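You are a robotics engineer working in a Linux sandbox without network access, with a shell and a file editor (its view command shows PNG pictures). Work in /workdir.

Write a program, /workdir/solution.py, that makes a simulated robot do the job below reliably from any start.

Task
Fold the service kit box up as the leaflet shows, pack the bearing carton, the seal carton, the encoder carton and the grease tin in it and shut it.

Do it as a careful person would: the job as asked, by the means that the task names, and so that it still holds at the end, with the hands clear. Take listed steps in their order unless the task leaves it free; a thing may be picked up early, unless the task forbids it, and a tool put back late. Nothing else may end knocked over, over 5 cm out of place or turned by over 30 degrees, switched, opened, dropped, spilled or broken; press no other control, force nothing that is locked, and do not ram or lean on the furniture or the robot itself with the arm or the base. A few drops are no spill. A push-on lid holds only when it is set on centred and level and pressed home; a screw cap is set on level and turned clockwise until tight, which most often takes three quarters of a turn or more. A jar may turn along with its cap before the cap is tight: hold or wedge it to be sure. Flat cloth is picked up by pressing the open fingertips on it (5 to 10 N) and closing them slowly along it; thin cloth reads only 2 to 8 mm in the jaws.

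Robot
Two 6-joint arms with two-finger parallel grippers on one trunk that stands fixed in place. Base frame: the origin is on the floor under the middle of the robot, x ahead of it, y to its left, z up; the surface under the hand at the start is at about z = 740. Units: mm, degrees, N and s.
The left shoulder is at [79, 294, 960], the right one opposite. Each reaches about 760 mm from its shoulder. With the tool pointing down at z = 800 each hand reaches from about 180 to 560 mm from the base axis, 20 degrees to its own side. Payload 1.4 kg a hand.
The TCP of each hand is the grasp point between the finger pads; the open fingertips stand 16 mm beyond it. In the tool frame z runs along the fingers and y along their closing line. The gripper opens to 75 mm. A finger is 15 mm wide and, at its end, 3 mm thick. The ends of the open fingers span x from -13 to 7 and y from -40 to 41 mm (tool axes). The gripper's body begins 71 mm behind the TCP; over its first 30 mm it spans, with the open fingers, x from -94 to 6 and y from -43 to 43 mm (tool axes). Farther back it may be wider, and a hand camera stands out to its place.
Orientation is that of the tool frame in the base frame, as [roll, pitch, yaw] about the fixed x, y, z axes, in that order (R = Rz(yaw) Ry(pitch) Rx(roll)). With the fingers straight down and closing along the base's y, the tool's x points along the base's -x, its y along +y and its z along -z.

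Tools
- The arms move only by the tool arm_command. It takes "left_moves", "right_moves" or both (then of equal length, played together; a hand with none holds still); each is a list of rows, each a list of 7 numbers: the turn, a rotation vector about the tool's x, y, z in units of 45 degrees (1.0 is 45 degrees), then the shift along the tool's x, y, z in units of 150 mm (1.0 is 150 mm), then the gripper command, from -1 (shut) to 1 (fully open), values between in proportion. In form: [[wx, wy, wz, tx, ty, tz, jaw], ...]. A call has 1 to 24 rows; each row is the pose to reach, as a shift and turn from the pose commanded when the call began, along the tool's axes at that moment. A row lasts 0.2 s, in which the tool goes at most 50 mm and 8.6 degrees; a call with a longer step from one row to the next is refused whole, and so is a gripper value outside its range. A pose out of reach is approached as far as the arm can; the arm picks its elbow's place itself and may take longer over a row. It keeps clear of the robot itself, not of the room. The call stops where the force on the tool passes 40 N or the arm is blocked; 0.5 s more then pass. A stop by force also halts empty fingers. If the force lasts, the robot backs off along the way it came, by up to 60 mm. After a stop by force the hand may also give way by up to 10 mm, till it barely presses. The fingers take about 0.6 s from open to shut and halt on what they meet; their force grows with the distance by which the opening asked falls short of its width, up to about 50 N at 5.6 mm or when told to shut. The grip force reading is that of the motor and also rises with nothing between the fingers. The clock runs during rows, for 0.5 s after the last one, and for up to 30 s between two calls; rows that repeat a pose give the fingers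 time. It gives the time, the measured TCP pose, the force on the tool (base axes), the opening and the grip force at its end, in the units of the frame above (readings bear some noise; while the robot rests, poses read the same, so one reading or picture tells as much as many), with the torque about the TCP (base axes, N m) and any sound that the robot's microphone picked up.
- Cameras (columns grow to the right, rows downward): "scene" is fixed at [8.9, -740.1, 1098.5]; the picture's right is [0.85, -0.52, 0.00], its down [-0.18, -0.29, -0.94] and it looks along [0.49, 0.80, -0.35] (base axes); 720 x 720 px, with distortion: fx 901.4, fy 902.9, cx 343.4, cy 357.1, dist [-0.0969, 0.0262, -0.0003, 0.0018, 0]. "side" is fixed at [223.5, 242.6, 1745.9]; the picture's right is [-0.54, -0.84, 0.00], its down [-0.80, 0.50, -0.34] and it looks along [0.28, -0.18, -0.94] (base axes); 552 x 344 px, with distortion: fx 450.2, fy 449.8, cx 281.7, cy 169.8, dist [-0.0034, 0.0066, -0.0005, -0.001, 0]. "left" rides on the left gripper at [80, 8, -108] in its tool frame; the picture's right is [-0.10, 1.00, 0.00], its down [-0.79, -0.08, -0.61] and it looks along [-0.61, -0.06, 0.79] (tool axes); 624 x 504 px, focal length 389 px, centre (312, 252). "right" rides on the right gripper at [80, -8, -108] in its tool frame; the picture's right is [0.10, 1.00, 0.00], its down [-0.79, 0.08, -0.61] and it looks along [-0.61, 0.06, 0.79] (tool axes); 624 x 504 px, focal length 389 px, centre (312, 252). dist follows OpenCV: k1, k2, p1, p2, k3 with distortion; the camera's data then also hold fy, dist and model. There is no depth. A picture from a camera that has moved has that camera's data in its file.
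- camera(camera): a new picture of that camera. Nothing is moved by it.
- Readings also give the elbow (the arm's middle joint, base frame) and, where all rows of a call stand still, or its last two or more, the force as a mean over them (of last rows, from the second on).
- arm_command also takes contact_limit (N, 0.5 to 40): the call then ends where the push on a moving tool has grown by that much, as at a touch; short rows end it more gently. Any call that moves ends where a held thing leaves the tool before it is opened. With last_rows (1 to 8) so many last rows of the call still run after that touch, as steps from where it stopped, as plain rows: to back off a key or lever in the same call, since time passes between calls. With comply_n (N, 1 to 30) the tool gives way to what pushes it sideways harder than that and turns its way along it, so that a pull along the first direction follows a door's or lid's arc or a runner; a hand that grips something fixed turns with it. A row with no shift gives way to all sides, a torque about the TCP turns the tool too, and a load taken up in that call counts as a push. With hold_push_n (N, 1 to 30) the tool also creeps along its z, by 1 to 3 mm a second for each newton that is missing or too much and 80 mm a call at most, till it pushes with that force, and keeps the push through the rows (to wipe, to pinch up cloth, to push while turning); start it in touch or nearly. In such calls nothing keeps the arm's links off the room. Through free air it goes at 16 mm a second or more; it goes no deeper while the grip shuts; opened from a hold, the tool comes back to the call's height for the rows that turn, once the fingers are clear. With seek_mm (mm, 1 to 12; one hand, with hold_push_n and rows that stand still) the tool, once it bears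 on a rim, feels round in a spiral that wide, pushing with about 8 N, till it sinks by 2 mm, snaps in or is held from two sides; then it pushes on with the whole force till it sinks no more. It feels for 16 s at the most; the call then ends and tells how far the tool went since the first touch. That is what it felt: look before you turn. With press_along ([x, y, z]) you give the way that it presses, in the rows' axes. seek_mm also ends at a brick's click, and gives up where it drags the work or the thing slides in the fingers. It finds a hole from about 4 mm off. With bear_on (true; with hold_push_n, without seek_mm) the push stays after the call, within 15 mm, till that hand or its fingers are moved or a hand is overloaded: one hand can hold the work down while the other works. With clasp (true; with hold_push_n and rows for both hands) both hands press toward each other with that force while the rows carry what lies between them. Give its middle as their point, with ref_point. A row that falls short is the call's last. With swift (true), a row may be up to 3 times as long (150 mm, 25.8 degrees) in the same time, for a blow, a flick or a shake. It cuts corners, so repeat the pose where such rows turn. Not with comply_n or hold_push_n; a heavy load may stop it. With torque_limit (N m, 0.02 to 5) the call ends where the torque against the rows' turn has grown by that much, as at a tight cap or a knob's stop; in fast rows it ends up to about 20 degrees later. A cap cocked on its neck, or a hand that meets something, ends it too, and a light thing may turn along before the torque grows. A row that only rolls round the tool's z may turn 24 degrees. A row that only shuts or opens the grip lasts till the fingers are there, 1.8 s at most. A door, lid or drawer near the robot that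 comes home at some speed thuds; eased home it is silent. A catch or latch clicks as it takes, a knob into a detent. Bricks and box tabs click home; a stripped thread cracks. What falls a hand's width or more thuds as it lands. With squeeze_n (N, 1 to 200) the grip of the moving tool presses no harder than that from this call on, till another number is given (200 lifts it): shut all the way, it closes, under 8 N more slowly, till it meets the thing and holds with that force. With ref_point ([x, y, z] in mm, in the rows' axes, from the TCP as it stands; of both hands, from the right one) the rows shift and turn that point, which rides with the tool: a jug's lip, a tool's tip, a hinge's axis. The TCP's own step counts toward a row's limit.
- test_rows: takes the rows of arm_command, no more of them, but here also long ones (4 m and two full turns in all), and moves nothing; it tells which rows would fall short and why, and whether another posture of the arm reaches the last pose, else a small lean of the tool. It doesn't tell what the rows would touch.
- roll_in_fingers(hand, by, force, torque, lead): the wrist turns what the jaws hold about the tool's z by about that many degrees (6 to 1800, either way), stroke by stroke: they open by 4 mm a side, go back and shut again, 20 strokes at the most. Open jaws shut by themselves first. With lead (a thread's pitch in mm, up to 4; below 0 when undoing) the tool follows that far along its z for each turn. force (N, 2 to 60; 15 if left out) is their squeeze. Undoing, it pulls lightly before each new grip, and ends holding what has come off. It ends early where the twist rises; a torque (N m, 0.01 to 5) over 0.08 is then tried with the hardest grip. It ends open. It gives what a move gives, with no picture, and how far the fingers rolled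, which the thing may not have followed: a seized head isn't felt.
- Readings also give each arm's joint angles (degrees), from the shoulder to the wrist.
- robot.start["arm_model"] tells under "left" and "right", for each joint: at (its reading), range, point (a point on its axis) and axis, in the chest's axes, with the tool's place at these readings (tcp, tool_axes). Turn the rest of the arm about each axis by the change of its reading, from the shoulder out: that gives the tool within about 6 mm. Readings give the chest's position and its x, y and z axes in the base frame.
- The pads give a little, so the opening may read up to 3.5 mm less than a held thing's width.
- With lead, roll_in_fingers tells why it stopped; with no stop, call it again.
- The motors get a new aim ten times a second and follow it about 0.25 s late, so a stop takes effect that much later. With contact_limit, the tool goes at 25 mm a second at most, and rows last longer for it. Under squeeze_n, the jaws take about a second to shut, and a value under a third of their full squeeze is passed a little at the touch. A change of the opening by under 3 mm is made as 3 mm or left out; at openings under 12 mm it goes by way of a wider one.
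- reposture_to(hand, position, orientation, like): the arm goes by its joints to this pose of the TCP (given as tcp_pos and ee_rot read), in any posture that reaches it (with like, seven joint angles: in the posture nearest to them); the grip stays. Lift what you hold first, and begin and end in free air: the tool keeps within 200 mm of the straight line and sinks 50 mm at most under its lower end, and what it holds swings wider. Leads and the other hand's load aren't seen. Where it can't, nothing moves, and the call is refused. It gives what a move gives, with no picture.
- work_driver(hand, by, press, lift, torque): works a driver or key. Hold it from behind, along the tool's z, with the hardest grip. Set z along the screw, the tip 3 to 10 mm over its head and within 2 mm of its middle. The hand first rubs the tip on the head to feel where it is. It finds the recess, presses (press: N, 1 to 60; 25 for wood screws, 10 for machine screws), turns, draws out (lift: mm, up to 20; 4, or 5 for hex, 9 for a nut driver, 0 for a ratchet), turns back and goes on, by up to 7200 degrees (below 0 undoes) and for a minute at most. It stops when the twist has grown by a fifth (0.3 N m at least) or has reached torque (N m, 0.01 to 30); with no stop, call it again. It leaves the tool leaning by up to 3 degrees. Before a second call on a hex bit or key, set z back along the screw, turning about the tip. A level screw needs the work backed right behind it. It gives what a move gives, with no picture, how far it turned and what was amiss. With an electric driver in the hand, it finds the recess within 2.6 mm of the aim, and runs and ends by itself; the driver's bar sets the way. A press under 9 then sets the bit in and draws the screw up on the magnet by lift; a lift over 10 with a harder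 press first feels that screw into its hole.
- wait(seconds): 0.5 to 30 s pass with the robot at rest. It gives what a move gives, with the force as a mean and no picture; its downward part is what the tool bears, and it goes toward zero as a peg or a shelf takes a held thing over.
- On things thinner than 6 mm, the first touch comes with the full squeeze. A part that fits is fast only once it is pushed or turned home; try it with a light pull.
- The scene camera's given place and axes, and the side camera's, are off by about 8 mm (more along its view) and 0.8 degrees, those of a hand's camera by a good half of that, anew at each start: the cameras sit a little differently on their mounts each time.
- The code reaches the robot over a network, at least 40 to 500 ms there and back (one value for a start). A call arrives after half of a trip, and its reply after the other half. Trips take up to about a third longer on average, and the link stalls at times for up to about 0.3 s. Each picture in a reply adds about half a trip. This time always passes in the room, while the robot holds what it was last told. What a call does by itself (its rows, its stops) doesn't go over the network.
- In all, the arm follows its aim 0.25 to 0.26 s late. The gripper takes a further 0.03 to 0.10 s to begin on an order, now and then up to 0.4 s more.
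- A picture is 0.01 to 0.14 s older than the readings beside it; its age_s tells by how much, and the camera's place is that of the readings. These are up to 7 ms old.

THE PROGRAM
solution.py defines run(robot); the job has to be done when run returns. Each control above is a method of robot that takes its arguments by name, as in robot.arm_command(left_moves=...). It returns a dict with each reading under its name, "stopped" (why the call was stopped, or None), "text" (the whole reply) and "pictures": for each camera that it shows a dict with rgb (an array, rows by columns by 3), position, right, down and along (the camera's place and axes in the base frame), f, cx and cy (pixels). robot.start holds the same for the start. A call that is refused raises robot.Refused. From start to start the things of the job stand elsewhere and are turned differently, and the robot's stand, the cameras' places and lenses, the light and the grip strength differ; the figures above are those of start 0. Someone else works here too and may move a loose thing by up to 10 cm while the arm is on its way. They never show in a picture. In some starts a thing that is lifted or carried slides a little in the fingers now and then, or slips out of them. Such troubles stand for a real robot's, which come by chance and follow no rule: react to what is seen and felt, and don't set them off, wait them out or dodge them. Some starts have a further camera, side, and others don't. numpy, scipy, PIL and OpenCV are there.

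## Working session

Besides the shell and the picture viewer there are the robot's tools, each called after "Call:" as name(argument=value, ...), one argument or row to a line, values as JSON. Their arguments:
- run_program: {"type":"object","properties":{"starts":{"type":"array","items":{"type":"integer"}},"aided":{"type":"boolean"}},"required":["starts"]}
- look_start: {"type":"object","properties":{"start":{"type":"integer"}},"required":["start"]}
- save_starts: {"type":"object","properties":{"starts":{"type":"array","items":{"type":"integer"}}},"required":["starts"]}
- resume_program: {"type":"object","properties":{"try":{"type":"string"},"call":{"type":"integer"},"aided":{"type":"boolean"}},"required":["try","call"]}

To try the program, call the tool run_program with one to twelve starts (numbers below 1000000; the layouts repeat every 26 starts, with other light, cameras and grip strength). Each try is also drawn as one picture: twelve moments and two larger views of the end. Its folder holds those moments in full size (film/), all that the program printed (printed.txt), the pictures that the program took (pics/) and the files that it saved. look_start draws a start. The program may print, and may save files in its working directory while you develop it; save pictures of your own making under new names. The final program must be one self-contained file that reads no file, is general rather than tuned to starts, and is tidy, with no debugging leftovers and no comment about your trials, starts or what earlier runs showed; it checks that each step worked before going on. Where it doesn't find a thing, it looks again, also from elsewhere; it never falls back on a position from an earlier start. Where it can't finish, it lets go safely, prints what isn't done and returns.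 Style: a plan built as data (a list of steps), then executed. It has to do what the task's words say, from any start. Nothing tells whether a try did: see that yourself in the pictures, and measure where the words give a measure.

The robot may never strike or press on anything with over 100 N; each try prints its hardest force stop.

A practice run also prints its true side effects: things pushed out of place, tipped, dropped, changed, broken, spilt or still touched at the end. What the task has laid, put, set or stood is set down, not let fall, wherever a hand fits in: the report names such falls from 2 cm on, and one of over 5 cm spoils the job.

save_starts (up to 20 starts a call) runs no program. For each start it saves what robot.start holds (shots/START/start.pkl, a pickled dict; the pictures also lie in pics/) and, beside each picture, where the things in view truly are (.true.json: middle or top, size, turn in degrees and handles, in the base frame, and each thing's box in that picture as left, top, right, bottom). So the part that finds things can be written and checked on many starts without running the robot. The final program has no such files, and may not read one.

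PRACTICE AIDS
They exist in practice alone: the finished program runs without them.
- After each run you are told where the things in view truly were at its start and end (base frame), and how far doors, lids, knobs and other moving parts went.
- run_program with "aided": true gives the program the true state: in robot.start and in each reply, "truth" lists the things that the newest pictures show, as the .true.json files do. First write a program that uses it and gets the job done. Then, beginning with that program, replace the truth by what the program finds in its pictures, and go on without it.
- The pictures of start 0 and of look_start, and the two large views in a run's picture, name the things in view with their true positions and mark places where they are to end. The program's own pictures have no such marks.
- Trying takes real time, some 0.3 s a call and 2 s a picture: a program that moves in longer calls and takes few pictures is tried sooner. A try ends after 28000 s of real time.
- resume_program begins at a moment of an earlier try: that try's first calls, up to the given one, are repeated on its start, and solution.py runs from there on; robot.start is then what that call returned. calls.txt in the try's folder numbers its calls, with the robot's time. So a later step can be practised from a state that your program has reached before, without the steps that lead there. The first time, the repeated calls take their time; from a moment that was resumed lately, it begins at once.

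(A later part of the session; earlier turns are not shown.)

```bash
cd /workdir; cat dev/p7d_lid.py dev/p5b_find.py dev/p1b_shape.py
```

```text
# ------------------------------------------------------------------ the lid

class LidStep(Step):
    """The helping hand holds the box by a wall, at its front."""

    def touched(self):
        return family("back")

    def creases(self):
        return {"back": (0, 45), "lid": (0, 15)}

    def progress(self, job):
        return lid_slope(job.box)

    def spoilt(self, job):
        return self.progress(job) < 7

    def helpers(self, job, box):
        return hold_ways(box, {"front": (-40, 0, 40), "side+": (-48,), "side-": (-48,)})

    def act(self, job, worker, helper):
        grip = hold(job, helper)
        job.move(helper.hand, replace(grip, force=-12 * EZ))
        job.approach(worker)
        self.work(job, worker)
        release(job, helper.hand, grip)
        job.look(worker.hand, helper.hand, folds=self.creases())


class Peel(LidStep):
    """Take the lid off the table by its flap."""

    def prepare(self, job):
        """A back ear that has been knocked out would lock the back wall, and a wing that leans out would miss the box."""
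        for name in ("back ear+", "back ear-", "wing+", "wing-") * (self.tries < 2):
            job.review({name: (55, 105)})
            if job.box.angles[name] < 79:
                raise Trouble(f"the {name} stands in its way")

    @staticmethod
    def path(box, crease, end):
        shapes = [box.folded({"back": back, "lid": min(back / 2, 10), "flap": box.angles["flap"] - min(back / 4, 5)})
                  for back in np.linspace(box.angles["back"], end, 8)]
        return [wall_grip(crease, shape, 0) for shape in shapes]

    def workers(self, job, box):
        ways = []
        for (hand, crease, cost), end in product(stances(box, "flap", (-25, 0, 25)), (55, 48, 42)):
            path = self.path(box, crease, end)
            goals = [drawn_back(path[0], 55), drawn_back(path[0], 0), path[-1], drawn_back(path[2], 55)]
            ways.append(Way(hand, goals, cost + (55 - end) / 8 * (1 + self.tries), (crease, end)))
        return ways

    def work(self, job, way):
        hand, path = way.hand, self.path(job.box, *way.detail)
        shift = job.aim(hand, drawn_back(path[0], 35))
        job.move(hand, path[0].shifted(shift, jaw=36), step=20)
        job.move(hand, path[0].shifted(shift), hold=3, squeeze_n=20)
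        job.move(hand, *path)
        job.aim(hand, path[-1], 3)
        job.move(hand, *path[:1:-1], *(drawn_back(path[2], by) for by in (0, 0, 55)))


# The lid's way: the back wall's angle and the lid's, how far along the lid the leading fingertip is,
# the hand's roll, its opening and its push. At the end the other finger stands behind the back wall.
LID_WAY = np.array([(8, 0, 125, -70, 0, 0), (20, 2, 124, -70, 0, 0.5), (32, 6, 120, -70, 0, 1), (50, 9, 100, -66, 0, 1.5),
                    (75, 10, 78, -58, 0, 2), (91, 14, 62, -48, 0, 2.5), (90, 30, 60, -42, OPEN, 2.5), (90, 45, 60, -38, OPEN, 3),
                    (90, 68, 60, -38, OPEN, 3.5), (90, 90, 60, -34, OPEN, 6)])
LOWEST_LID = 14.0  # the least slope under which the hand fits; a lower lid is wedged up
FLEX = 0.4  # mm that a fingertip yields to each newton without the readings showing it


def lid_slope(box):
    return box.angles["back"] + box.angles["lid"]


def lid_goal(box, crease, slope):
    """The leading fingertip on the lid's outer face, when the lid has turned this far in all."""
    back, lid, along, roll, jaw, push = (np.interp(slope, LID_WAY[:, :2].sum(1), column) for column in LID_WAY.T)
    crease, shape = crease.on(box), box.folded({"back": back, "lid": lid})
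    off = np.interp(slope, (8, 22, 38, 140, 150), (17, 11, 4, 3.5, 1.5))
    point = shape.on("lid", crease.stance[0], LID_V + along, FLEX * push - off)
    return Goal(point, crease.axes(roll), jaw, vec(0, crease.camera * jaw / 2, TIP), push * crease.ray(slope + 90))


def push_ways(box, end):
    ways = []
    for hand, crease, _ in stances(box, "back", (-30, 0, 30), (-40, -25, -10, 10, 25, 40)):
        goals = [lid_goal(box, crease, slope) for slope in np.linspace(max(lid_slope(box), LOWEST_LID), end, 5)]
        behind = goals[0].slack().shifted(85 * crease.out)
        ways.append(Way(hand, [behind] + goals, (abs(crease.lean) + abs(crease.stance[0])) / 60, crease))
    return ways


def push_lid(job, way, begin, end, shifts):
    for slope in [s for s in (30, 50, 70, 88, 104, 120, 135, 144, 150, 155) if begin + 3 < s <= end]:
        job.track({way.hand: lid_goal(job.box, way.detail, slope)}, shifts, step=20)
        job.note("  slope %.0f" % slope, shifts[way.hand].round(), job.arms[way.hand].load.round(), job.spy.angles())


def get_under_lid(job, way):
    first = lid_goal(job.box, way.detail, max(lid_slope(job.box), LOWEST_LID))
    job.move(way.hand, first.shifted(job.aim(way.hand, first.slack().shifted(85 * way.detail.out), 2) - 3 * EZ))


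class Raise(LidStep):
    """Push the lid up till the back wall stands, which sets its crease."""

    def workers(self, job, box):
        return push_ways(box, 104)

    def rank_helpers(self, job, ways, box):
        return job.plan(ways, box.folded({"back": 90, "lid": 18}))

    def work(self, job, way):
        get_under_lid(job, way)
        push_lid(job, way, lid_slope(job.box), 104, {way.hand: np.zeros(3)})
        back = [lid_goal(job.box, way.detail, slope).slack() for slope in (85, 70, 55, 40)]
        job.move(way.hand, *back, back[-1].shifted(70 * way.detail.out))


class Shut(Step):
    """One hand pushes the lid over. The other one first keeps the box from sliding, then steers the flap in."""
    LEAN = 54.0
    # The lid's slope, the flap's angle, the push on the flap, the slope that the lid is pushed to, and the added press on it.
    TUCKING = ((152, 76, 1, 149, 0), (153, 88, 3.5, 149, 0), (154, 100, 6, 148, 0), (154, 108, 7.5, 148.5, 0), (154, 108, 7.5, 150, 0),
               (158, 108, 7.5, 154, 0), (162, 107, 7.5, 159, 0), (166, 104, 7, 163, 1), (168, 103, 7, 165, 2), (171, 96, 4, 168, 2))

    def done(self, job):
        """Only the flap's hold inside the front wall keeps the lid down."""
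        return lid_slope(job.box) > 175

    def touched(self):
        return family("back")

    def creases(self):
        return {"back": (20, 95), "lid": (0, 95)}

    def from_front(self, box, v, height, push=0.0):
        """The open hand leans so far that its fingers' sloping edges stand upright."""
        return Goal(box.at(0, v, height), tool_axes(box.yaw - 90, self.LEAN), OPEN, vec(-5, 0, TIP), push * box.axes[:, 1])

    def on_flap(self, box, slope, flap, push):
        """The fingertips on the flap's outer face. The push takes the lid back till its wings meet the ears."""
        shape = box.folded({"back": 90 - min(push, 4), "lid": slope - 90 + min(push, 4), "flap": flap})
        _, v, height = (shape.on("flap", 0, FLAP_V + np.interp(slope, (158, 166), (33, 27)), FLEX * push - CARD / 2) - box.at(0, 0)) @ box.axes
        return self.from_front(box, v, max(height, 63), push)

    def workers(self, job, box):
        return push_ways(box, 160)

    def helpers(self, job, box):
        goals = [self.from_front(box, v, height) for v, height in ((-116, 39), (-81, 39), (-61, 76))]
        return [Way(hand, goals) for hand in HANDS]

    def rank_helpers(self, job, ways, box):
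        return job.plan(ways, box, family("back"))

    def tuck(self, job, worker, front, shift):
        """Bend the flap in, lower it behind the front wall, and press the lid home if it has gone in."""
        box, rear, ahead, seen = job.box, worker.hand, -job.box.axes[:, 1], lid_slope(job.box)
        shifts = {rear: shift, front: job.aim(front, self.on_flap(box, seen + 1, box.angles["flap"], 0).shifted(18 * ahead))}
        for slope, flap, push, pushed_to, press in self.TUCKING:
            on_flap = self.on_flap(box, max(slope + (seen - 150) * np.clip((166 - slope) / 12, 0, 1), seen), flap, push)
            on_lid = lid_goal(box, worker.detail, pushed_to)
            on_lid = replace(on_lid, force=on_lid.force + 0.5 * push * ahead - press * EZ)
            job.track({front: on_flap, rear: on_lid}, shifts, 0.5, step=10)
            job.note("  tuck", slope, flap, [job.miss(h, g).round() for h, g in ((front, on_flap), (rear, on_lid))], [job.arms[h].load.round() for h in (front, rear)], job.spy.angles())
        free, home = on_flap.slack().shifted(shifts[front]), job.miss(rear, on_lid)[2] > -7
        at = lambda slope, by=shifts[rear]: lid_goal(box, worker.detail, slope).shifted(by)
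        job.follow({front: [free, free.shifted(40 * ahead + 6 * EZ)], rear: [at(172) if home else at(161, shift)]}, step=12)
        if home:
            job.move(rear, at(180), step=12, hold=3)
        job.follow({front: [self.from_front(box, -125, 100)], rear: [at(150, shift)]}, step=12)

    def check(self, job, *hands):
        """See whether the lid stays down, and else how it and its flap stand."""
        flap = job.box.angles["flap"]
        job.belief.assume([FOLD["flap"]], 88, 12.0)
        job.look(*hands, folds={"back": (70, 95), "lid": (45, 95)})
        if not self.done(job):
            job.belief.assume([FOLD["flap"]], min(flap, 65), 10.0)
            job.look(*hands, folds={"flap": (45, 80)})
        return self.done(job)

    def act(self, job, worker, helper):
        front, rear, shifts = helper.hand, worker.hand, {worker.hand: np.zeros(3)}
        job.approach(helper)
        ahead, stop = -job.box.axes[:, 1], self.from_front(job.box, -HALF_V + 1, 39)
        job.move(front, stop.shifted(job.aim(front, stop.shifted(10 * ahead)) - ahead), step=8)
        job.approach(worker)
        get_under_lid(job, worker)
        push_lid(job, worker, lid_slope(job.box), 135, shifts)
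        job.move(front, job.arms[front].goal.shifted(25 * ahead), self.from_front(job.box, -112, 100))
        push_lid(job, worker, 135, 150, shifts)
        job.look(front, folds={"back": (80, 95), "lid": (45, 80)})
        job.ck()
        for _ in range(4):
            self.tuck(job, worker, front, shifts[rear])
            if self.check(job, front):
                break
        job.move(rear, job.arms[rear].goal.slack().shifted(50 * EZ - 30 * ahead))
        if not self.check(job, front, rear):
            raise Trouble("it did not stay shut")


# ------------------------------------------------- the rest of the table top

SIZES = {"encoder carton": vec(62, 46, 19), "grease tin": vec(46, 46, 18), "seal carton": vec(50, 46, 16), "bearing carton": vec(44, 44, 17)}
LEAFLET_WIDTH, LEAFLET_LENGTH, LEAFLET_LEAN = 420.0, 297.0, 30.0


def table_edge(views):
    """The x at which the table begins."""
    xs, ys = np.arange(120.0, 480, 2), np.arange(-480.0, 481, 8)
    table, grey = (sum(view.from_above(view.kinds[kind], xs, ys).sum(1) for view in views) for kind in ("table", "grey"))
    return xs[np.cumsum(table / (table + grey + 1) - 0.35).argmin()]


def find_leaflet(views, edge):
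    """The leaflet's foot is where white begins beyond the table's colour."""
    across = (-LEAFLET_WIDTH / 2, LEAFLET_WIDTH / 2)
    solids = [(1, corners([0], across, (0, 60)) @ rot(EY, LEAFLET_LEAN).T), (-1, corners((-30, 0), across, [0]))]
    sights = [(view, (view.kinds["grey"] & view.bright) * 1.0 - view.kinds["table"]) for view in views]
    centre, yaw, _ = locate(sights, solids, vec(edge + 330, 0), np.arange(-36.0, 37, 3), 260, 5)
    axes = rot(EZ, yaw) @ rot(EY, LEAFLET_LEAN)
    return Block(vec(*centre, TABLE) + axes @ vec(60, 0, LEAFLET_LENGTH / 2), axes, vec(64, LEAFLET_WIDTH / 2 + 6, LEAFLET_LENGTH / 2))


def thing_evidence(view, name, box):
    """A thing's colour, with the label and the glare that lie within it. Beside
    the box the table speaks against it, and on the box such card as is too low to hide it."""
    coloured = cv2.morphologyEx(view.kinds[name].astype(np.uint8), cv2.MORPH_OPEN, np.ones((2, 2)))
    for contour in cv2.findContours(coloured, cv2.RETR_EXTERNAL, cv2.CHAIN_APPROX_SIMPLE)[0]:
        cv2.fillConvexPoly(coloured, cv2.convexHull(contour), 1)
    eye, rays = view.camera.position, view.camera.rays(np.dstack(np.meshgrid(*(np.arange(1.5, size, 4) for size in view.size))))
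    heights = (eye[2] + np.minimum(box.first_hit(eye, rays), 1e6) * rays[..., 2] - TABLE).astype(np.float32)
    heights = np.abs(cv2.resize(heights, coloured.shape[::-1], interpolation=cv2.INTER_NEAREST))
    against = view.kinds["table"] & ~view.bright & (heights > 300) | view.kinds["card"] & (heights < 12) & (coloured == 0)
    return np.where(against, -1.0, coloured)


def find_thing(views, name, box, near, span, level):
    """A carton or the tin that lies on a level, by its colour and shape. None if it is not seen."""
    half, round_ = SIZES[name] / 2, "tin" in name
    rim = [(cosd(a), sind(a), z) for a in range(0, 360, 15) for z in (1.5, 2)]
    solid = (rim if round_ else corners((-1, 1), (-1, 1), (0, 2))) * half + (level - TABLE) * EZ
    around = lambda yaw, turn, step: yaw + np.arange(-turn, turn + 1.0, step) if not round_ else [0.0]
    sights = [(view, view.kinds[name]) for view in views]
    centre, _, _ = locate(sights, [(-0.3, solid * (2, 2, 1)), (1, solid)], near[:2], around(0, 90, 30), span, 4)
    best, found = 0.0, None
    for view in views:
        evidence = thing_evidence(view, name, box)
        if view.from_above(evidence > 0, *(c + np.arange(-50.0, 51, 4) for c in centre)).sum() > 25:
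            place, yaw, _ = locate([(view, evidence)], [(1, solid)], centre, around(0, 90, 6), 36, 2)
            place, yaw, share = locate([(view, evidence)], [(1, solid)], place, around(yaw, 6, 1.5), 5, 0.7)
            sharpness = view.camera.focal[0] / np.linalg.norm(view.camera.position - vec(*place, TABLE))
            if share > 0.25 and share ** 2 * sharpness > best:
                best, found = share ** 2 * sharpness, Block(vec(*place, level + half[2]), rot(EZ, yaw), half)
    return found


# ------------------------------------------------------ the robot's shape
# The arm is a string of balls. Finger and hand balls are given as x, (y,) z, radius in the tool frame.

TIP_BALLS = np.array([(1, 13, 2), (3, 3, 3), (-12, 4, 3), (2, -8, 4), (-22, -6, 4)], float)
FINGER_BALLS = np.array([(1, -19, 5), (-1, -31, 7), (-4, -46, 10), (-36, -18, 5), (-52, -30, 6),
                         (-70, -42, 7), (-87, -48, 8), (-22, -30, 7), (-30, -46, 10), (-55, -48, 9)], float)
HAND_BALLS = np.array([(x, y, -78, 14) for x in (-80, -56, -32, -8) for y in (-30, 0, 30)]
                      + [(-44, 0, z, 32) for z in (-112, -140, -168)]
                      + [(15, 0, -128, 10), (48, 0, -128, 10), (84, 0, -124, 22)], float)
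JAW_BALLS = np.array([(x, s, z, r) for group in (TIP_BALLS, FINGER_BALLS) for x, z, r in group for s in (-1, 1)])
RADII = np.r_[JAW_BALLS[:, 3], HAND_BALLS[:, 3], [36] * 3, [30] * 2, [38], [31] * 6, [40] * 2, [35] * 6]
BULK = RADII + 18 * (np.arange(len(RADII)) == 50)  # the wrist motor ends in a flat face, whose rim stands out
TIPS, FINGERS, HAND, UPPER = np.s_[:10], np.s_[10:30], np.s_[:51], np.s_[-8:]
BEYOND_TIPS, BEYOND_FINGERS, BELOW_ELBOW = np.s_[10:], np.s_[30:], np.s_[:54]
OUTERMOST = np.r_[2, 3, 14, 15, 22, 23, 30, 32, 33, 35, 36, 38, 39, 41:59]


def balls(hand, q, jaw):
    places, spins, tcp, axes = chain(hand, q)
    shoulder, elbow, knuckle, wrist = (places[..., k, :] for k in (1, 2, 3, 4))
    out = -spins[..., 4, :]
    crank = elbow + rot(EZ, q[..., 0]) @ rot(EY, q[..., 1] + q[..., 2] - 90) @ vec(60, 0, 60)
    tool = np.broadcast_to(np.vstack([JAW_BALLS, HAND_BALLS])[:, :3], q.shape[:-1] + (48, 3)).copy()
    tool[..., :30, 1] *= np.asarray(jaw)[..., None] / 2 + JAW_BALLS[:, 3]
    arm = [wrist + d * out for d in (10, 42, 72)] + [wrist + 60 * out + s * (knuckle - wrist - 60 * out) for s in (0.35, 0.7)]
    arm += [knuckle + s * (crank - knuckle) for s in np.arange(7) / 7] + [crank]
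    arm += [elbow + s * (shoulder - elbow) for s in np.arange(7) / 6]
    return np.concatenate([tool @ np.swapaxes(axes, -1, -2) + tcp[..., None, :], np.stack(arm, -2)], -2)


def ball_gaps(a, b, part_a=np.s_[:], part_b=np.s_[:]):
    """The narrowest gap between two strings of balls."""
    a, b = a[..., part_a, :].astype(np.float32), b[..., part_b, :].astype(np.float32)
    squares = (a * a).sum(-1)[..., None] + (b * b).sum(-1)[..., None, :] - 2 * a @ np.swapaxes(b, -1, -2)
    return (np.sqrt(np.maximum(squares, 0)) - (RADII[part_a, None] + RADII[part_b]).astype(np.float32)).min((-1, -2))


def trunk_gap(points):
    """The gap to the space that the robot keeps free round its stand."""
    front = np.where(np.arange(len(RADII)) < len(JAW_BALLS), 176, 160)[BELOW_ELBOW]
    ahead, above = points[..., BELOW_ELBOW, 0] - front, points[..., BELOW_ELBOW, 2] - 920
    return (np.hypot(np.maximum(ahead, 0), np.maximum(above, 0)) - RADII[BELOW_ELBOW]).min(-1)
```

```bash
cd /workdir; cat dev/p2_robot.py dev/p3_box.py dev/x3.py dev/dbg.py
```

```text
# ------------------------------------------------------------------ motion

OPEN, TIP = 75.0, 16.0
WORK_MIDDLE = vec(400, 0, 750)
MOST_GIVE = 102.0  # an arm that trails its command by much more counts as blocked


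def true_pose(hand, q, error):
    """The TCP's pose, given the errors of the six readings and of the arm's mount."""
    tcp, axes = forward(hand, q + error[:6])
    tilt = turned_by(error[9:12])
    return (tcp - WORK_MIDDLE) @ tilt.T + WORK_MIDDLE + error[6:9], tilt @ axes


class Trouble(Exception):
    """A step did not go as planned."""


@dataclass
class Goal:
    """A point of the tool, where it is to be, and the force it is to exert there."""
    point: np.ndarray
    axes: np.ndarray
    jaw: float
    offset: np.ndarray = field(default_factory=lambda: vec(0, 0, TIP))
    force: np.ndarray = field(default_factory=lambda: np.zeros(3))
    moment: np.ndarray = field(default_factory=lambda: np.zeros(3))

    @property
    def tcp(self):
        return self.point - apply(self.axes, self.offset)

    @classmethod
    def stack(cls, goals):
        return cls(*(np.array([getattr(g, f.name) for g in goals], float) for f in fields(cls)))

    def slack(self, **changes):
        return replace(self, force=0 * self.force, moment=0 * self.moment, **changes)

    def shifted(self, by, **changes):
        return replace(self, point=self.point + by, **changes)

    def toward(self, other, share):
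        mix = lambda a, b: a + (b - a) * share
        offset = mix(self.offset, other.offset)
        axes = self.axes @ turned_by(turn_of(self.axes.T @ other.axes) * share)
        return Goal(mix(self.point, other.point), axes, mix(self.jaw, other.jaw), offset,
                    mix(self.force, other.force), mix(self.moment, other.moment))


class Arm:
    """One arm: what it was last told, what it reads, and how far the readings are off."""

    def __init__(self, name, reply):
        self.name = name
        self.error = np.zeros(12)
        self.read(reply)
        self.commanded = (self.read_tcp, self.read_axes)
        self.jaw = min(self.width, OPEN)
        self.settle()

    def read(self, reply):
        get = lambda key: np.array(reply[f"{self.name}_{key}"], float)
        self.read_tcp = get("tcp_pos")
        self.read_axes = Rotation.from_euler("xyz", get("ee_rot"), degrees=True).as_matrix()
        self.q = inverse(self.name, self.read_tcp, self.read_axes)
        self.width, self.grip = float(get("grip_width")), float(get("finger_force"))
        self.load, self.torque = get("ft_force"), get("wrist_torque")

    def has_let_up(self):
        """Whether its load shows that the arm no longer aims where it was told. It does so after a stop, and when jaws open from a hold."""
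        turns, _ = yielding(self.name, self.q, self.read_tcp, -self.load, -self.torque)
        borne, told = forward(self.name, self.q + turns)[0] - self.read_tcp, self.commanded[0] - self.read_tcp
        return np.linalg.norm(told) > 35 and borne @ told < 0.3 * told @ told

    def pose(self):
        return true_pose(self.name, self.q, self.error)

    def at(self, offset=(0, 0, TIP)):
        tcp, axes = self.pose()
        return tcp + axes @ np.asarray(offset, float)

    def settle(self):
        """Take the commanded pose as the start of the next path."""
        tcp, axes = true_pose(self.name, inverse(self.name, *self.commanded), self.error)
        self.goal = Goal(tcp + TIP * axes[:, 2], axes, self.jaw)

    def demands(self, goal):
        """The joint readings at a goal, how much farther the joints are sent for its force, and the way that this asks of the TCP."""
        back = turned_by(-self.error[9:])
        tcp, point = ((p - WORK_MIDDLE - self.error[6:9]) @ back.T + WORK_MIDDLE for p in (goal.tcp, goal.point))
        q = inverse(self.name, tcp, back @ goal.axes)
        turns, give = yielding(self.name, q, point, goal.force, goal.moment)
        return q - self.error[:6], turns * (MOST_GIVE / np.maximum(give, MOST_GIVE))[..., None], give

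    def joints_for(self, goal):
        return sum(self.demands(goal)[:2])


class Body:
    """Both arms and the cameras."""

    def __init__(self, robot):
        self.robot = robot
        self.reply = robot.start
        self.arms = {h: Arm(h, robot.start) for h in HANDS}
        self.sounds = []

    def picture(self, camera):
        return self.robot.camera(camera=camera)["pictures"][camera]

    def align(self, hand):
        """Give a hand its commanded pose outright, so that its next rows begin from a known one."""
        arm = self.arms[hand]
        position, axes = arm.commanded
        with suppress(self.robot.Refused):
            self.reply = self.robot.reposture_to(hand=hand, position=position.tolist(), like=list(self.reply[f"{hand}_joint angles"]),
                                                 orientation=Rotation.from_matrix(axes).as_euler("xyz", degrees=True).tolist())
            arm.read(self.reply)

    def paced(self, stops, step, turn):
        """Rows through the stops, given as (joint angles, jaw) per hand, none of them too long."""
        rows = {h: [(inverse(h, *self.arms[h].commanded), self.arms[h].jaw)] for h in stops}
        for k in range(max(map(len, stops.values()))):
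            legs = {h: (rows[h][-1], s[min(k, len(s) - 1)]) for h, s in stops.items()}
            count = 1
            for h, ((a, _), (b, _)) in legs.items():
                tcp, axes = forward(h, np.clip(np.linspace(a, b, 21), JOINT_LOW, JOINT_HIGH))
                turns = turn_of(axes[:-1].transpose(0, 2, 1) @ axes[1:])
                count = max(count, math.ceil(20 * np.linalg.norm(np.diff(tcp, axis=0), axis=1).max() / step),
                            math.ceil(20 * np.linalg.norm(turns, axis=1).max() / turn))
            for h, ((a, jaw_a), (b, jaw_b)) in legs.items():
                rows[h] += zip(np.linspace(a, b, count + 1)[1:], np.linspace(jaw_a, jaw_b, count + 1)[1:])
        return {h: r[1:] for h, r in rows.items()}

    def play(self, stops, step=45.0, turn=8.0, carrying=False, **options):
        """Run the hands through their stops together. True if they got to the end."""
        while all(stops.values()):
            rows, moves, last = self.paced(stops, step, turn), {}, {}
            for h, r in rows.items():
                tcp0, axes0 = self.arms[h].commanded
                moves[f"{h}_moves"] = []
                for q, jaw in r[:24]:
                    tcp, axes = forward(h, np.clip(q, JOINT_LOW, JOINT_HIGH))
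                    row = [*turn_of(axes0.T @ axes) / 45, *axes0.T @ (tcp - tcp0) / 150,
                           np.clip(2 * jaw / OPEN - 1, -1, 1)]
                    moves[f"{h}_moves"].append([float(x) for x in row])
                    last[h] = (tcp, axes), jaw
            try:
                self.reply = reply = self.robot.arm_command(**moves, **options)
            except self.robot.Refused as refusal:
                raise Trouble(str(refusal)) from None
            self.sounds += re.findall(r"click|thud|crack", "".join(re.findall(r"heard:.*", reply["text"])))
            short = [h for h in rows if f"{h} hand out of reach" in reply["text"]]
            for h, arm in self.arms.items():
                opened = h in rows and arm.grip > 5 and last[h][1] > arm.width + 3
                arm.read(reply)
                if h in rows:
                    arm.commanded, arm.jaw = last[h]
                if reply["stopped"] and h in rows or h in short or (reply["stopped"] or opened) and arm.has_let_up():
                    self.robot.say("   ! let up", h, (arm.commanded[0] - arm.read_tcp).round(), arm.load.round())
                    arm.commanded = (arm.read_tcp, arm.read_axes)
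            for h in short * (not reply["stopped"]):
                self.align(h)
            slipped = re.search(r"row (\d+).*held thing left", reply["stopped"] or "")
            if short or reply["stopped"] and (carrying or not slipped):
                for h in rows:
                    self.arms[h].settle()
                return False
            done = min(int(slipped[1]), len(r) - 1) if slipped else 24
            stops = {h: r[done:] for h, r in rows.items()}
        return True

    def follow(self, paths, step=30.0, turn=6.0, hold=0, **options):
        """Move the hands through their goals together, on straight lines."""
        stops = {h: [] for h in paths}
        for k in range(max(map(len, paths.values()))):
            legs = {h: (self.arms[h].goal, p[min(k, len(p) - 1)]) for h, p in paths.items()}
            count = 1
            for h, (a, b) in legs.items():
                (p0, r0), (p1, r1) = (forward(h, self.arms[h].joints_for(g)) for g in (a, b))
                count = max(count, math.ceil(np.linalg.norm(p1 - p0) / step),
                            math.ceil(np.linalg.norm(turn_of(r0.T @ r1)) / turn))
            for h, (a, b) in legs.items():
                goals = [a.toward(b, (i + 1) / count) for i in range(count)]
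                stops[h] += [(self.arms[h].joints_for(g), g.jaw) for g in goals]
                self.arms[h].goal = b
        return self.play({h: s + s[-1:] * hold for h, s in stops.items()}, 48.0, 8.4, **options)

    def move(self, hand, *goals, **options):
        return self.follow({hand: goals}, **options)


# ---------------------------------------------------------- the box's shape
# Box frame: origin in the middle of the floor, u across, v toward the lid.

TABLE, CARD = 740.0, 3.0
HALF_U, HALF_V, WALL = 91.5, 81.6, 53.0
EAR_V, ROLL_V, LID_V, FLAP_V, WING_U = 78.2, 141.5, 134.6, 287.4, 87.0


@dataclass
class Panel:
    parent: str
    pivot: np.ndarray
    axis: np.ndarray
    outline: np.ndarray


def make_panels():
    def panel(parent, pivot, axis, outline):
        points = np.array([(*p, 0) for p in outline], float)
        if np.cross(points, np.roll(points, -1, 0))[:, 2].sum() < 0:
            points = points[::-1]
        return Panel(parent, vec(*pivot, 0), np.asarray(axis, float), points)

    def both_halves(half):
        return half + [(-u, v) for u, v in reversed(half)]

    panels = {
        "floor": panel("", (0, 0), EX, both_halves([(HALF_U, -HALF_V), (HALF_U, HALF_V)])),
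        "front": panel("floor", (0, -HALF_V), -EX, both_halves([(HALF_U, -HALF_V), (HALF_U, -LID_V)])),
        "top": panel("front", (0, -LID_V), -EX, both_halves([(89, -LID_V), (89, -ROLL_V)])),
        "inner": panel("top", (0, -ROLL_V), -EX, both_halves(
            [(89, -ROLL_V), (86.5, -192.2), (68, -192.2), (66, -195), (36, -195), (34, -192.2)])),
        "back": panel("floor", (0, HALF_V), EX, both_halves([(HALF_U, HALF_V), (HALF_U, LID_V)])),
        "lid": panel("back", (0, LID_V), EX, both_halves([(WING_U, LID_V), (WING_U, FLAP_V)])),
        "flap": panel("lid", (0, FLAP_V), EX, both_halves([(82, FLAP_V), (70, 331.8)])),
    }
    ear = [(94, EAR_V), (142.6, EAR_V), (142.6, 118.7), (132.6, 139), (94, 139)]
    wing = [(WING_U, 140.5), (102.5, 148), (119, 167.2), (130.8, 192), (130.8, 264.5), (WING_U, 282)]
    for s, mark in ((1, "+"), (-1, "-")):
        side = [(HALF_U, -EAR_V), (HALF_U + WALL, -EAR_V), (HALF_U + WALL, EAR_V), (HALF_U, EAR_V)]
        panels["side" + mark] = panel("floor", (s * HALF_U, 0), -s * EY, [(s * u, v) for u, v in side])
        panels["wing" + mark] = panel("lid", (s * WING_U, 0), -s * EY, [(s * u, v) for u, v in wing])
        for t, end in ((-1, "front"), (1, "back")):
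            panels[f"{end} ear{mark}"] = panel("side" + mark, (0, t * EAR_V), t * EX, [(s * u, t * v) for u, v in ear])
    return panels


PANELS = make_panels()


def edge_samples(spacing=5.0):
    """Points along the panels' edges: panel index, place, direction."""
    rows = []
    for k, p in enumerate(PANELS.values()):
        for a, b in zip(p.outline, np.roll(p.outline, -1, 0)):
            count = int(np.linalg.norm(b - a) / spacing)
            rows += [(k, a + (b - a) * (i + 0.5) / count, unit(b - a)) for i in range(count)]
    return [np.array(column) for column in zip(*rows)]


def blank_map():
    """The panel that each cell of the flat blank belongs to, four cells to the millimetre."""
    cells = np.full((2800, 2800), 255, np.uint8)
    for k, p in enumerate(PANELS.values()):
        cv2.fillPoly(cells, [(4 * p.outline[:, 1::-1] + 1400).round().astype(np.int32)], k)
    return cells


EDGE_PANEL, EDGE_PLACE, EDGE_ALONG = edge_samples()
BLANK_MAP = blank_map()


@dataclass
class Box:
    """Where the box lies and how far each crease is folded."""
    centre: np.ndarray
    yaw: float
    angles: dict = field(default_factory=lambda: dict.fromkeys(PANELS, 0.0))

    @property
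    def axes(self):
        return rot(EZ, self.yaw)

    def at(self, u, v, height=0.0):
        """A place given from the floor's upper face."""
        return vec(*self.centre, TABLE + CARD) + self.axes @ vec(u, v, height)

    def folded(self, angles):
        return replace(self, angles={**self.angles, **angles})

    def toward(self, other, share):
        return replace(self, centre=self.centre + (other.centre - self.centre) * share, yaw=self.yaw + (other.yaw - self.yaw) * share)

    def distance(self, other):
        """About how far its ends have to go."""
        return np.linalg.norm(other.centre - self.centre) + 3 * abs(wrap(other.yaw - self.yaw))

    def holds(self, point):
        return bool((np.abs((point - self.at(0, 0)) @ self.axes)[:2] < (HALF_U - 12, HALF_V - 12)).all())

    def outline(self):
        """Points along the edges of all panels."""
        return np.concatenate([EDGE_PLACE[EDGE_PANEL == k][::3] @ r.T + t for k, (r, t) in enumerate(list(self.frames().values())[1:])])

    def frames(self):
        out = {"": (self.axes, vec(*self.centre, TABLE + CARD / 2))}
        for name, p in PANELS.items():
            (r, t), own = out[p.parent], rot(p.axis, self.angles[name])
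            out[name] = r @ own, t + r @ (p.pivot - own @ p.pivot)
        return out

    def on(self, name, u, v, height=0.0):
        """Where a point of the flat blank has gone with its panel."""
        r, t = self.frames()[name]
        return r @ vec(u, v, height) + t

    def solids(self):
        """The corners of each panel, given from the box's foot."""
        frames = replace(self, centre=np.zeros(2), yaw=0.0).frames()
        return [(1, (np.vstack([p.outline - CARD / 2 * EZ, p.outline + CARD / 2 * EZ]) @ frames[n][0].T + frames[n][1] - TABLE * EZ))
                for n, p in PANELS.items()]

    def first_hit(self, origin, rays):
        """After how many of its lengths each ray meets the card."""
        nearest = np.full(rays.shape[:-1], np.inf)
        for k, (r, t) in enumerate(list(self.frames().values())[1:]):
            start, ahead = (origin - t) @ r, rays @ r
            for level in (-CARD / 2, CARD / 2):
                far = (level - start[2]) / (ahead[..., 2] + 1e-9)
                cell = np.clip(4 * (start[:2] + far[..., None] * ahead[..., :2]) + 1400.5, 0, 2799).astype(int)
                nearest = np.where((BLANK_MAP[cell[..., 0], cell[..., 1]] == k) & (far > 0), np.minimum(nearest, far), nearest)
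        return nearest


TRUE={'side-':'left side','side+':'right side','front ear-':'left front ear','front ear+':'right front ear','back ear-':'left back ear','back ear+':'right back ear','front':'front wall','top':'wall top','inner':'inner wall','back':'back wall','lid':'lid','wing-':'left lid wing','wing+':'right lid wing','flap':'lid flap'}
SHORT={n:''.join(w[0] for w in n.split())+(n[-1] if n[-1] in '+-' else n[1]) for n in TRUE}
import time,copy
HELP=False; DEEP=False
def defl(a): return '%.0fmm %.0f°'%(np.linalg.norm(a.commanded[0]-a.read_tcp),np.linalg.norm(turn_of(a.commanded[1].T@a.read_axes)))
def plain(v):
    if isinstance(v,(Goal,Block)): return ('$',type(v).__name__,dict(v.__dict__))
    return {k:plain(x) for k,x in v.items()} if isinstance(v,dict) else copy.deepcopy(v)
def unplain(v):
    if isinstance(v,tuple) and len(v)==3 and isinstance(v[0],str) and v[0]=='$': return globals()[v[1]](**v[2])
    return {k:unplain(x) for k,x in v.items()} if isinstance(v,dict) else copy.deepcopy(v)
def state(j): return plain({'arms':{h:a.__dict__ for h,a in j.arms.items()},'belief':{k:v for k,v in j.belief.__dict__.items() if k!='body'},'job':{k:v for k,v in j.__dict__.items() if k not in('body','arms','belief','spy','t0','plan_')}})
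def set_state(j,d):
    d=unplain(d); j.__dict__.update(d['job']); j.belief.__dict__.update(d['belief'])
    for h,a in j.arms.items(): a.__dict__.update(d['arms'][h])
class Aided(Job):
    def __init__(s,spy):
        if not {'left','right'}<=set(spy.start.get('pictures') or {}): spy.start=pickle.load(open('/workdir/shots/17/start.pkl','rb'))
        super().__init__(spy); s.spy=spy; s.t0=time.time()
    def compare(s):
        T=s.spy.T; b=s.box
        if '' not in T: return 'box %.0f,%.0f,%.1f '%(*b.centre,b.yaw)+' '.join('%s=%.0f'%(SHORT[n],b.angles[n]) for n in TRUE if b.angles[n]>1.5)
        t=T['']; out='box %.0f,%.0f,%.0f d(%.0f,%.0f,%.1f) '%(*b.centre,b.yaw,*(b.centre-t['centre'][:2]),wrap(2*(b.yaw-t['yaw']))/2)
        for n in TRUE:
            v=T.get(TRUE[n],{'now':0})['now']
            if max(v,b.angles[n])>1.5: out+='%s=%.0f%s '%(SHORT[n],v,'(%+.0f)'%(b.angles[n]-v) if abs(b.angles[n]-v)>2.5 else '')
        return out
    def survey(s):
        views=super().survey(); T=s.spy.T
        s.spy.say('survey',s.compare(),'edge',s.edge,[agreement(v,s.box) for v in views],[(n[0],None if b is None else (b.centre-T[n]['centre'] if n in T else b.centre)[:2].round().tolist()) for n,b in s.things.items()],{h:a.error.round(1).tolist() for h,a in s.arms.items()},'t=%.0f/%.0f'%(s.body.reply['time'],time.time()-s.t0)); s.ck()
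    def look(s,*cams,**kw):
        d,n,t=state(s),s.spy.n,time.process_time(); tips={h:(a.at()-s.box.at(0,0))@s.box.axes for h,a in s.arms.items()}; views=None
        try:
            views=super().look(*cams,**kw); return views
        finally:
            pickle.dump((d,cams,kw,dict(s.spy.T),s.spy.n),open(f'look_{n}.pkl','wb'))
            jump=[((s.arms[h].at()-s.box.at(0,0))@s.box.axes-tips[h]).round().astype(int).tolist() for h in cams if h in HANDS]
            s.spy.say('look',''.join(c[0] for c in cams),','.join(SHORT[n] for n in named(kw.get('folds') or {})),jump,'LOST' if views is None else [agreement(v,s.box) for v in views],s.compare(),'t=%.0f/%.0f/%.1f'%(s.body.reply['time'],time.time()-s.t0,time.process_time()-t))
            if HELP and '' in s.spy.T:
                for n in TRUE:
                    v=s.spy.T.get(TRUE[n],{'now':0})['now']
                    if abs(v-s.box.angles[n])>6: s.belief.assume([FOLD[n]],v,1.0); s.spy.say('HELPED',n)
    def note(s,tag,*a):
        if len(a)==2 and isinstance(a[1],Crease):
            h,c=a; m=s.arms[h]; o=s.arms[other(h)]; R=m.pose()[1]; f=lambda off:'(%.0f,%.0f)'%((m.at(off)-c.point)@c.out,(m.at(off)-c.point)@c.up)
            s.spy.say('  ',tag,'out',f(c.outer_tip(m.width)),'in',f(c.inner_tip(m.width)),'ph%.0f'%math.degrees(math.atan2(R[:,2]@c.out,-R[:,2]@c.up)),'w%.0f S%.0f'%(m.width,m.grip),m.load.round().astype(int).tolist(),defl(m),'|',o.load.round().astype(int).tolist(),s.spy.angles())
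            if DEEP:
                dq=inverse(h,*m.commanded)-m.q; pl,sp,tcp,_=chain(h,m.q); J=np.hstack([np.cross(sp,tcp-pl)/1000,sp]); W=-np.r_[m.load,s.body.reply[h+'_wrist_torque']]
                s.spy.say('      dq',dq.round(1).tolist(),'Kdq',(np.radians(dq)*JOINT_STIFFNESS).round(2).tolist(),'tau',(J@W).round(2).tolist())
        else: s.spy.say(tag,*a)
    def ck(s): pickle.dump((state(s),s.spy.T),open(f'ck_{s.spy.n}.pkl','wb')); s.spy.say('CHECKPOINT',s.spy.n)
    def back(s,run,n):
        d,s.spy.T=pickle.load(open(f'/workdir/runs/{run}/ck_{n}.pkl','rb')); set_state(s,d); s.spy.n=n
def from_step(job,name,count=99,attempts=1):
    global ATTEMPTS, effort
    ATTEMPTS=attempts; keep=effort; effort=lambda *a:(0,None); plan=make_plan(job); effort=keep
    job.spy.say('LEFT',[str(s) for s in carry_out(job,plan[[str(s) for s in plan].index(name):][:count])])


# ---- development aids
import pickle, os, glob
class Spy:
    """Wraps the robot: counts calls, keeps the truth, logs."""
    def __init__(s, robot):
        s.r=robot; s.start=robot.start; s.Refused=robot.Refused; s.n=0; s.T={}; s.log=[]; s.take(robot.start); s.f=open('trace.txt','w')
    def take(s, r):
        new={t['name'].replace('service kit box','').strip():t for t in r.get('truth') or []}
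        s.T.update(new)
        if '' in s.T:
            b=s.T['']; R=rot(EZ,b['yaw']); loc=lambda p:(np.array(p)-b['centre'])@R
            for child,parent,k,sg,h in (('lid','back wall',1,1,81.6),('wall top','front wall',1,-1,81.6)):
                if child in new and parent not in new:
                    p=loc(new[child]['pivot']); s.T[parent]={'now':math.degrees(math.atan2(p[2],sg*p[k]-h))}
    def __getattr__(s, name):
        def call(**kw):
            r=getattr(s.r,name)(**kw); s.n+=1; s.take(r)
            s.log.append((s.n,name,{k:v for k,v in r.items() if k!='pictures'},{c:{k:v for k,v in p.items() if k!='rgb'} for c,p in (r.get('pictures') or {}).items()}))
            for x in r['text'].split('\n'):
                if 'reach' in x or 'heard' in x or 'leant' in x or x.startswith('stopped'): s.say('   !',x[:150])
            return r
        return call
    def say(s,*a):
        print(s.n,*a,file=s.f); s.f.flush()
    def ang(s,*names): return '/'.join('%.0f'%s.T[x]['now'] if x in s.T else '?' for x in names)
    def box(s):
        t=s.T['']; return vec(t['centre'][0],t['centre'][1],743),t['yaw']
    def angles(s):
        if '' not in s.T: return ''
        t=s.T['']; return ' '.join(f"{''.join(w[0] for w in k.split())}={v['now']:.0f}" for k,v in s.T.items() if 'now' in v and abs(v['now'])>1.5)+" @%.0f,%.0f,%.0f"%(*t['centre'][:2],t['yaw'])
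    def dump(s): pickle.dump(s.log,open('log.pkl','wb'))
```

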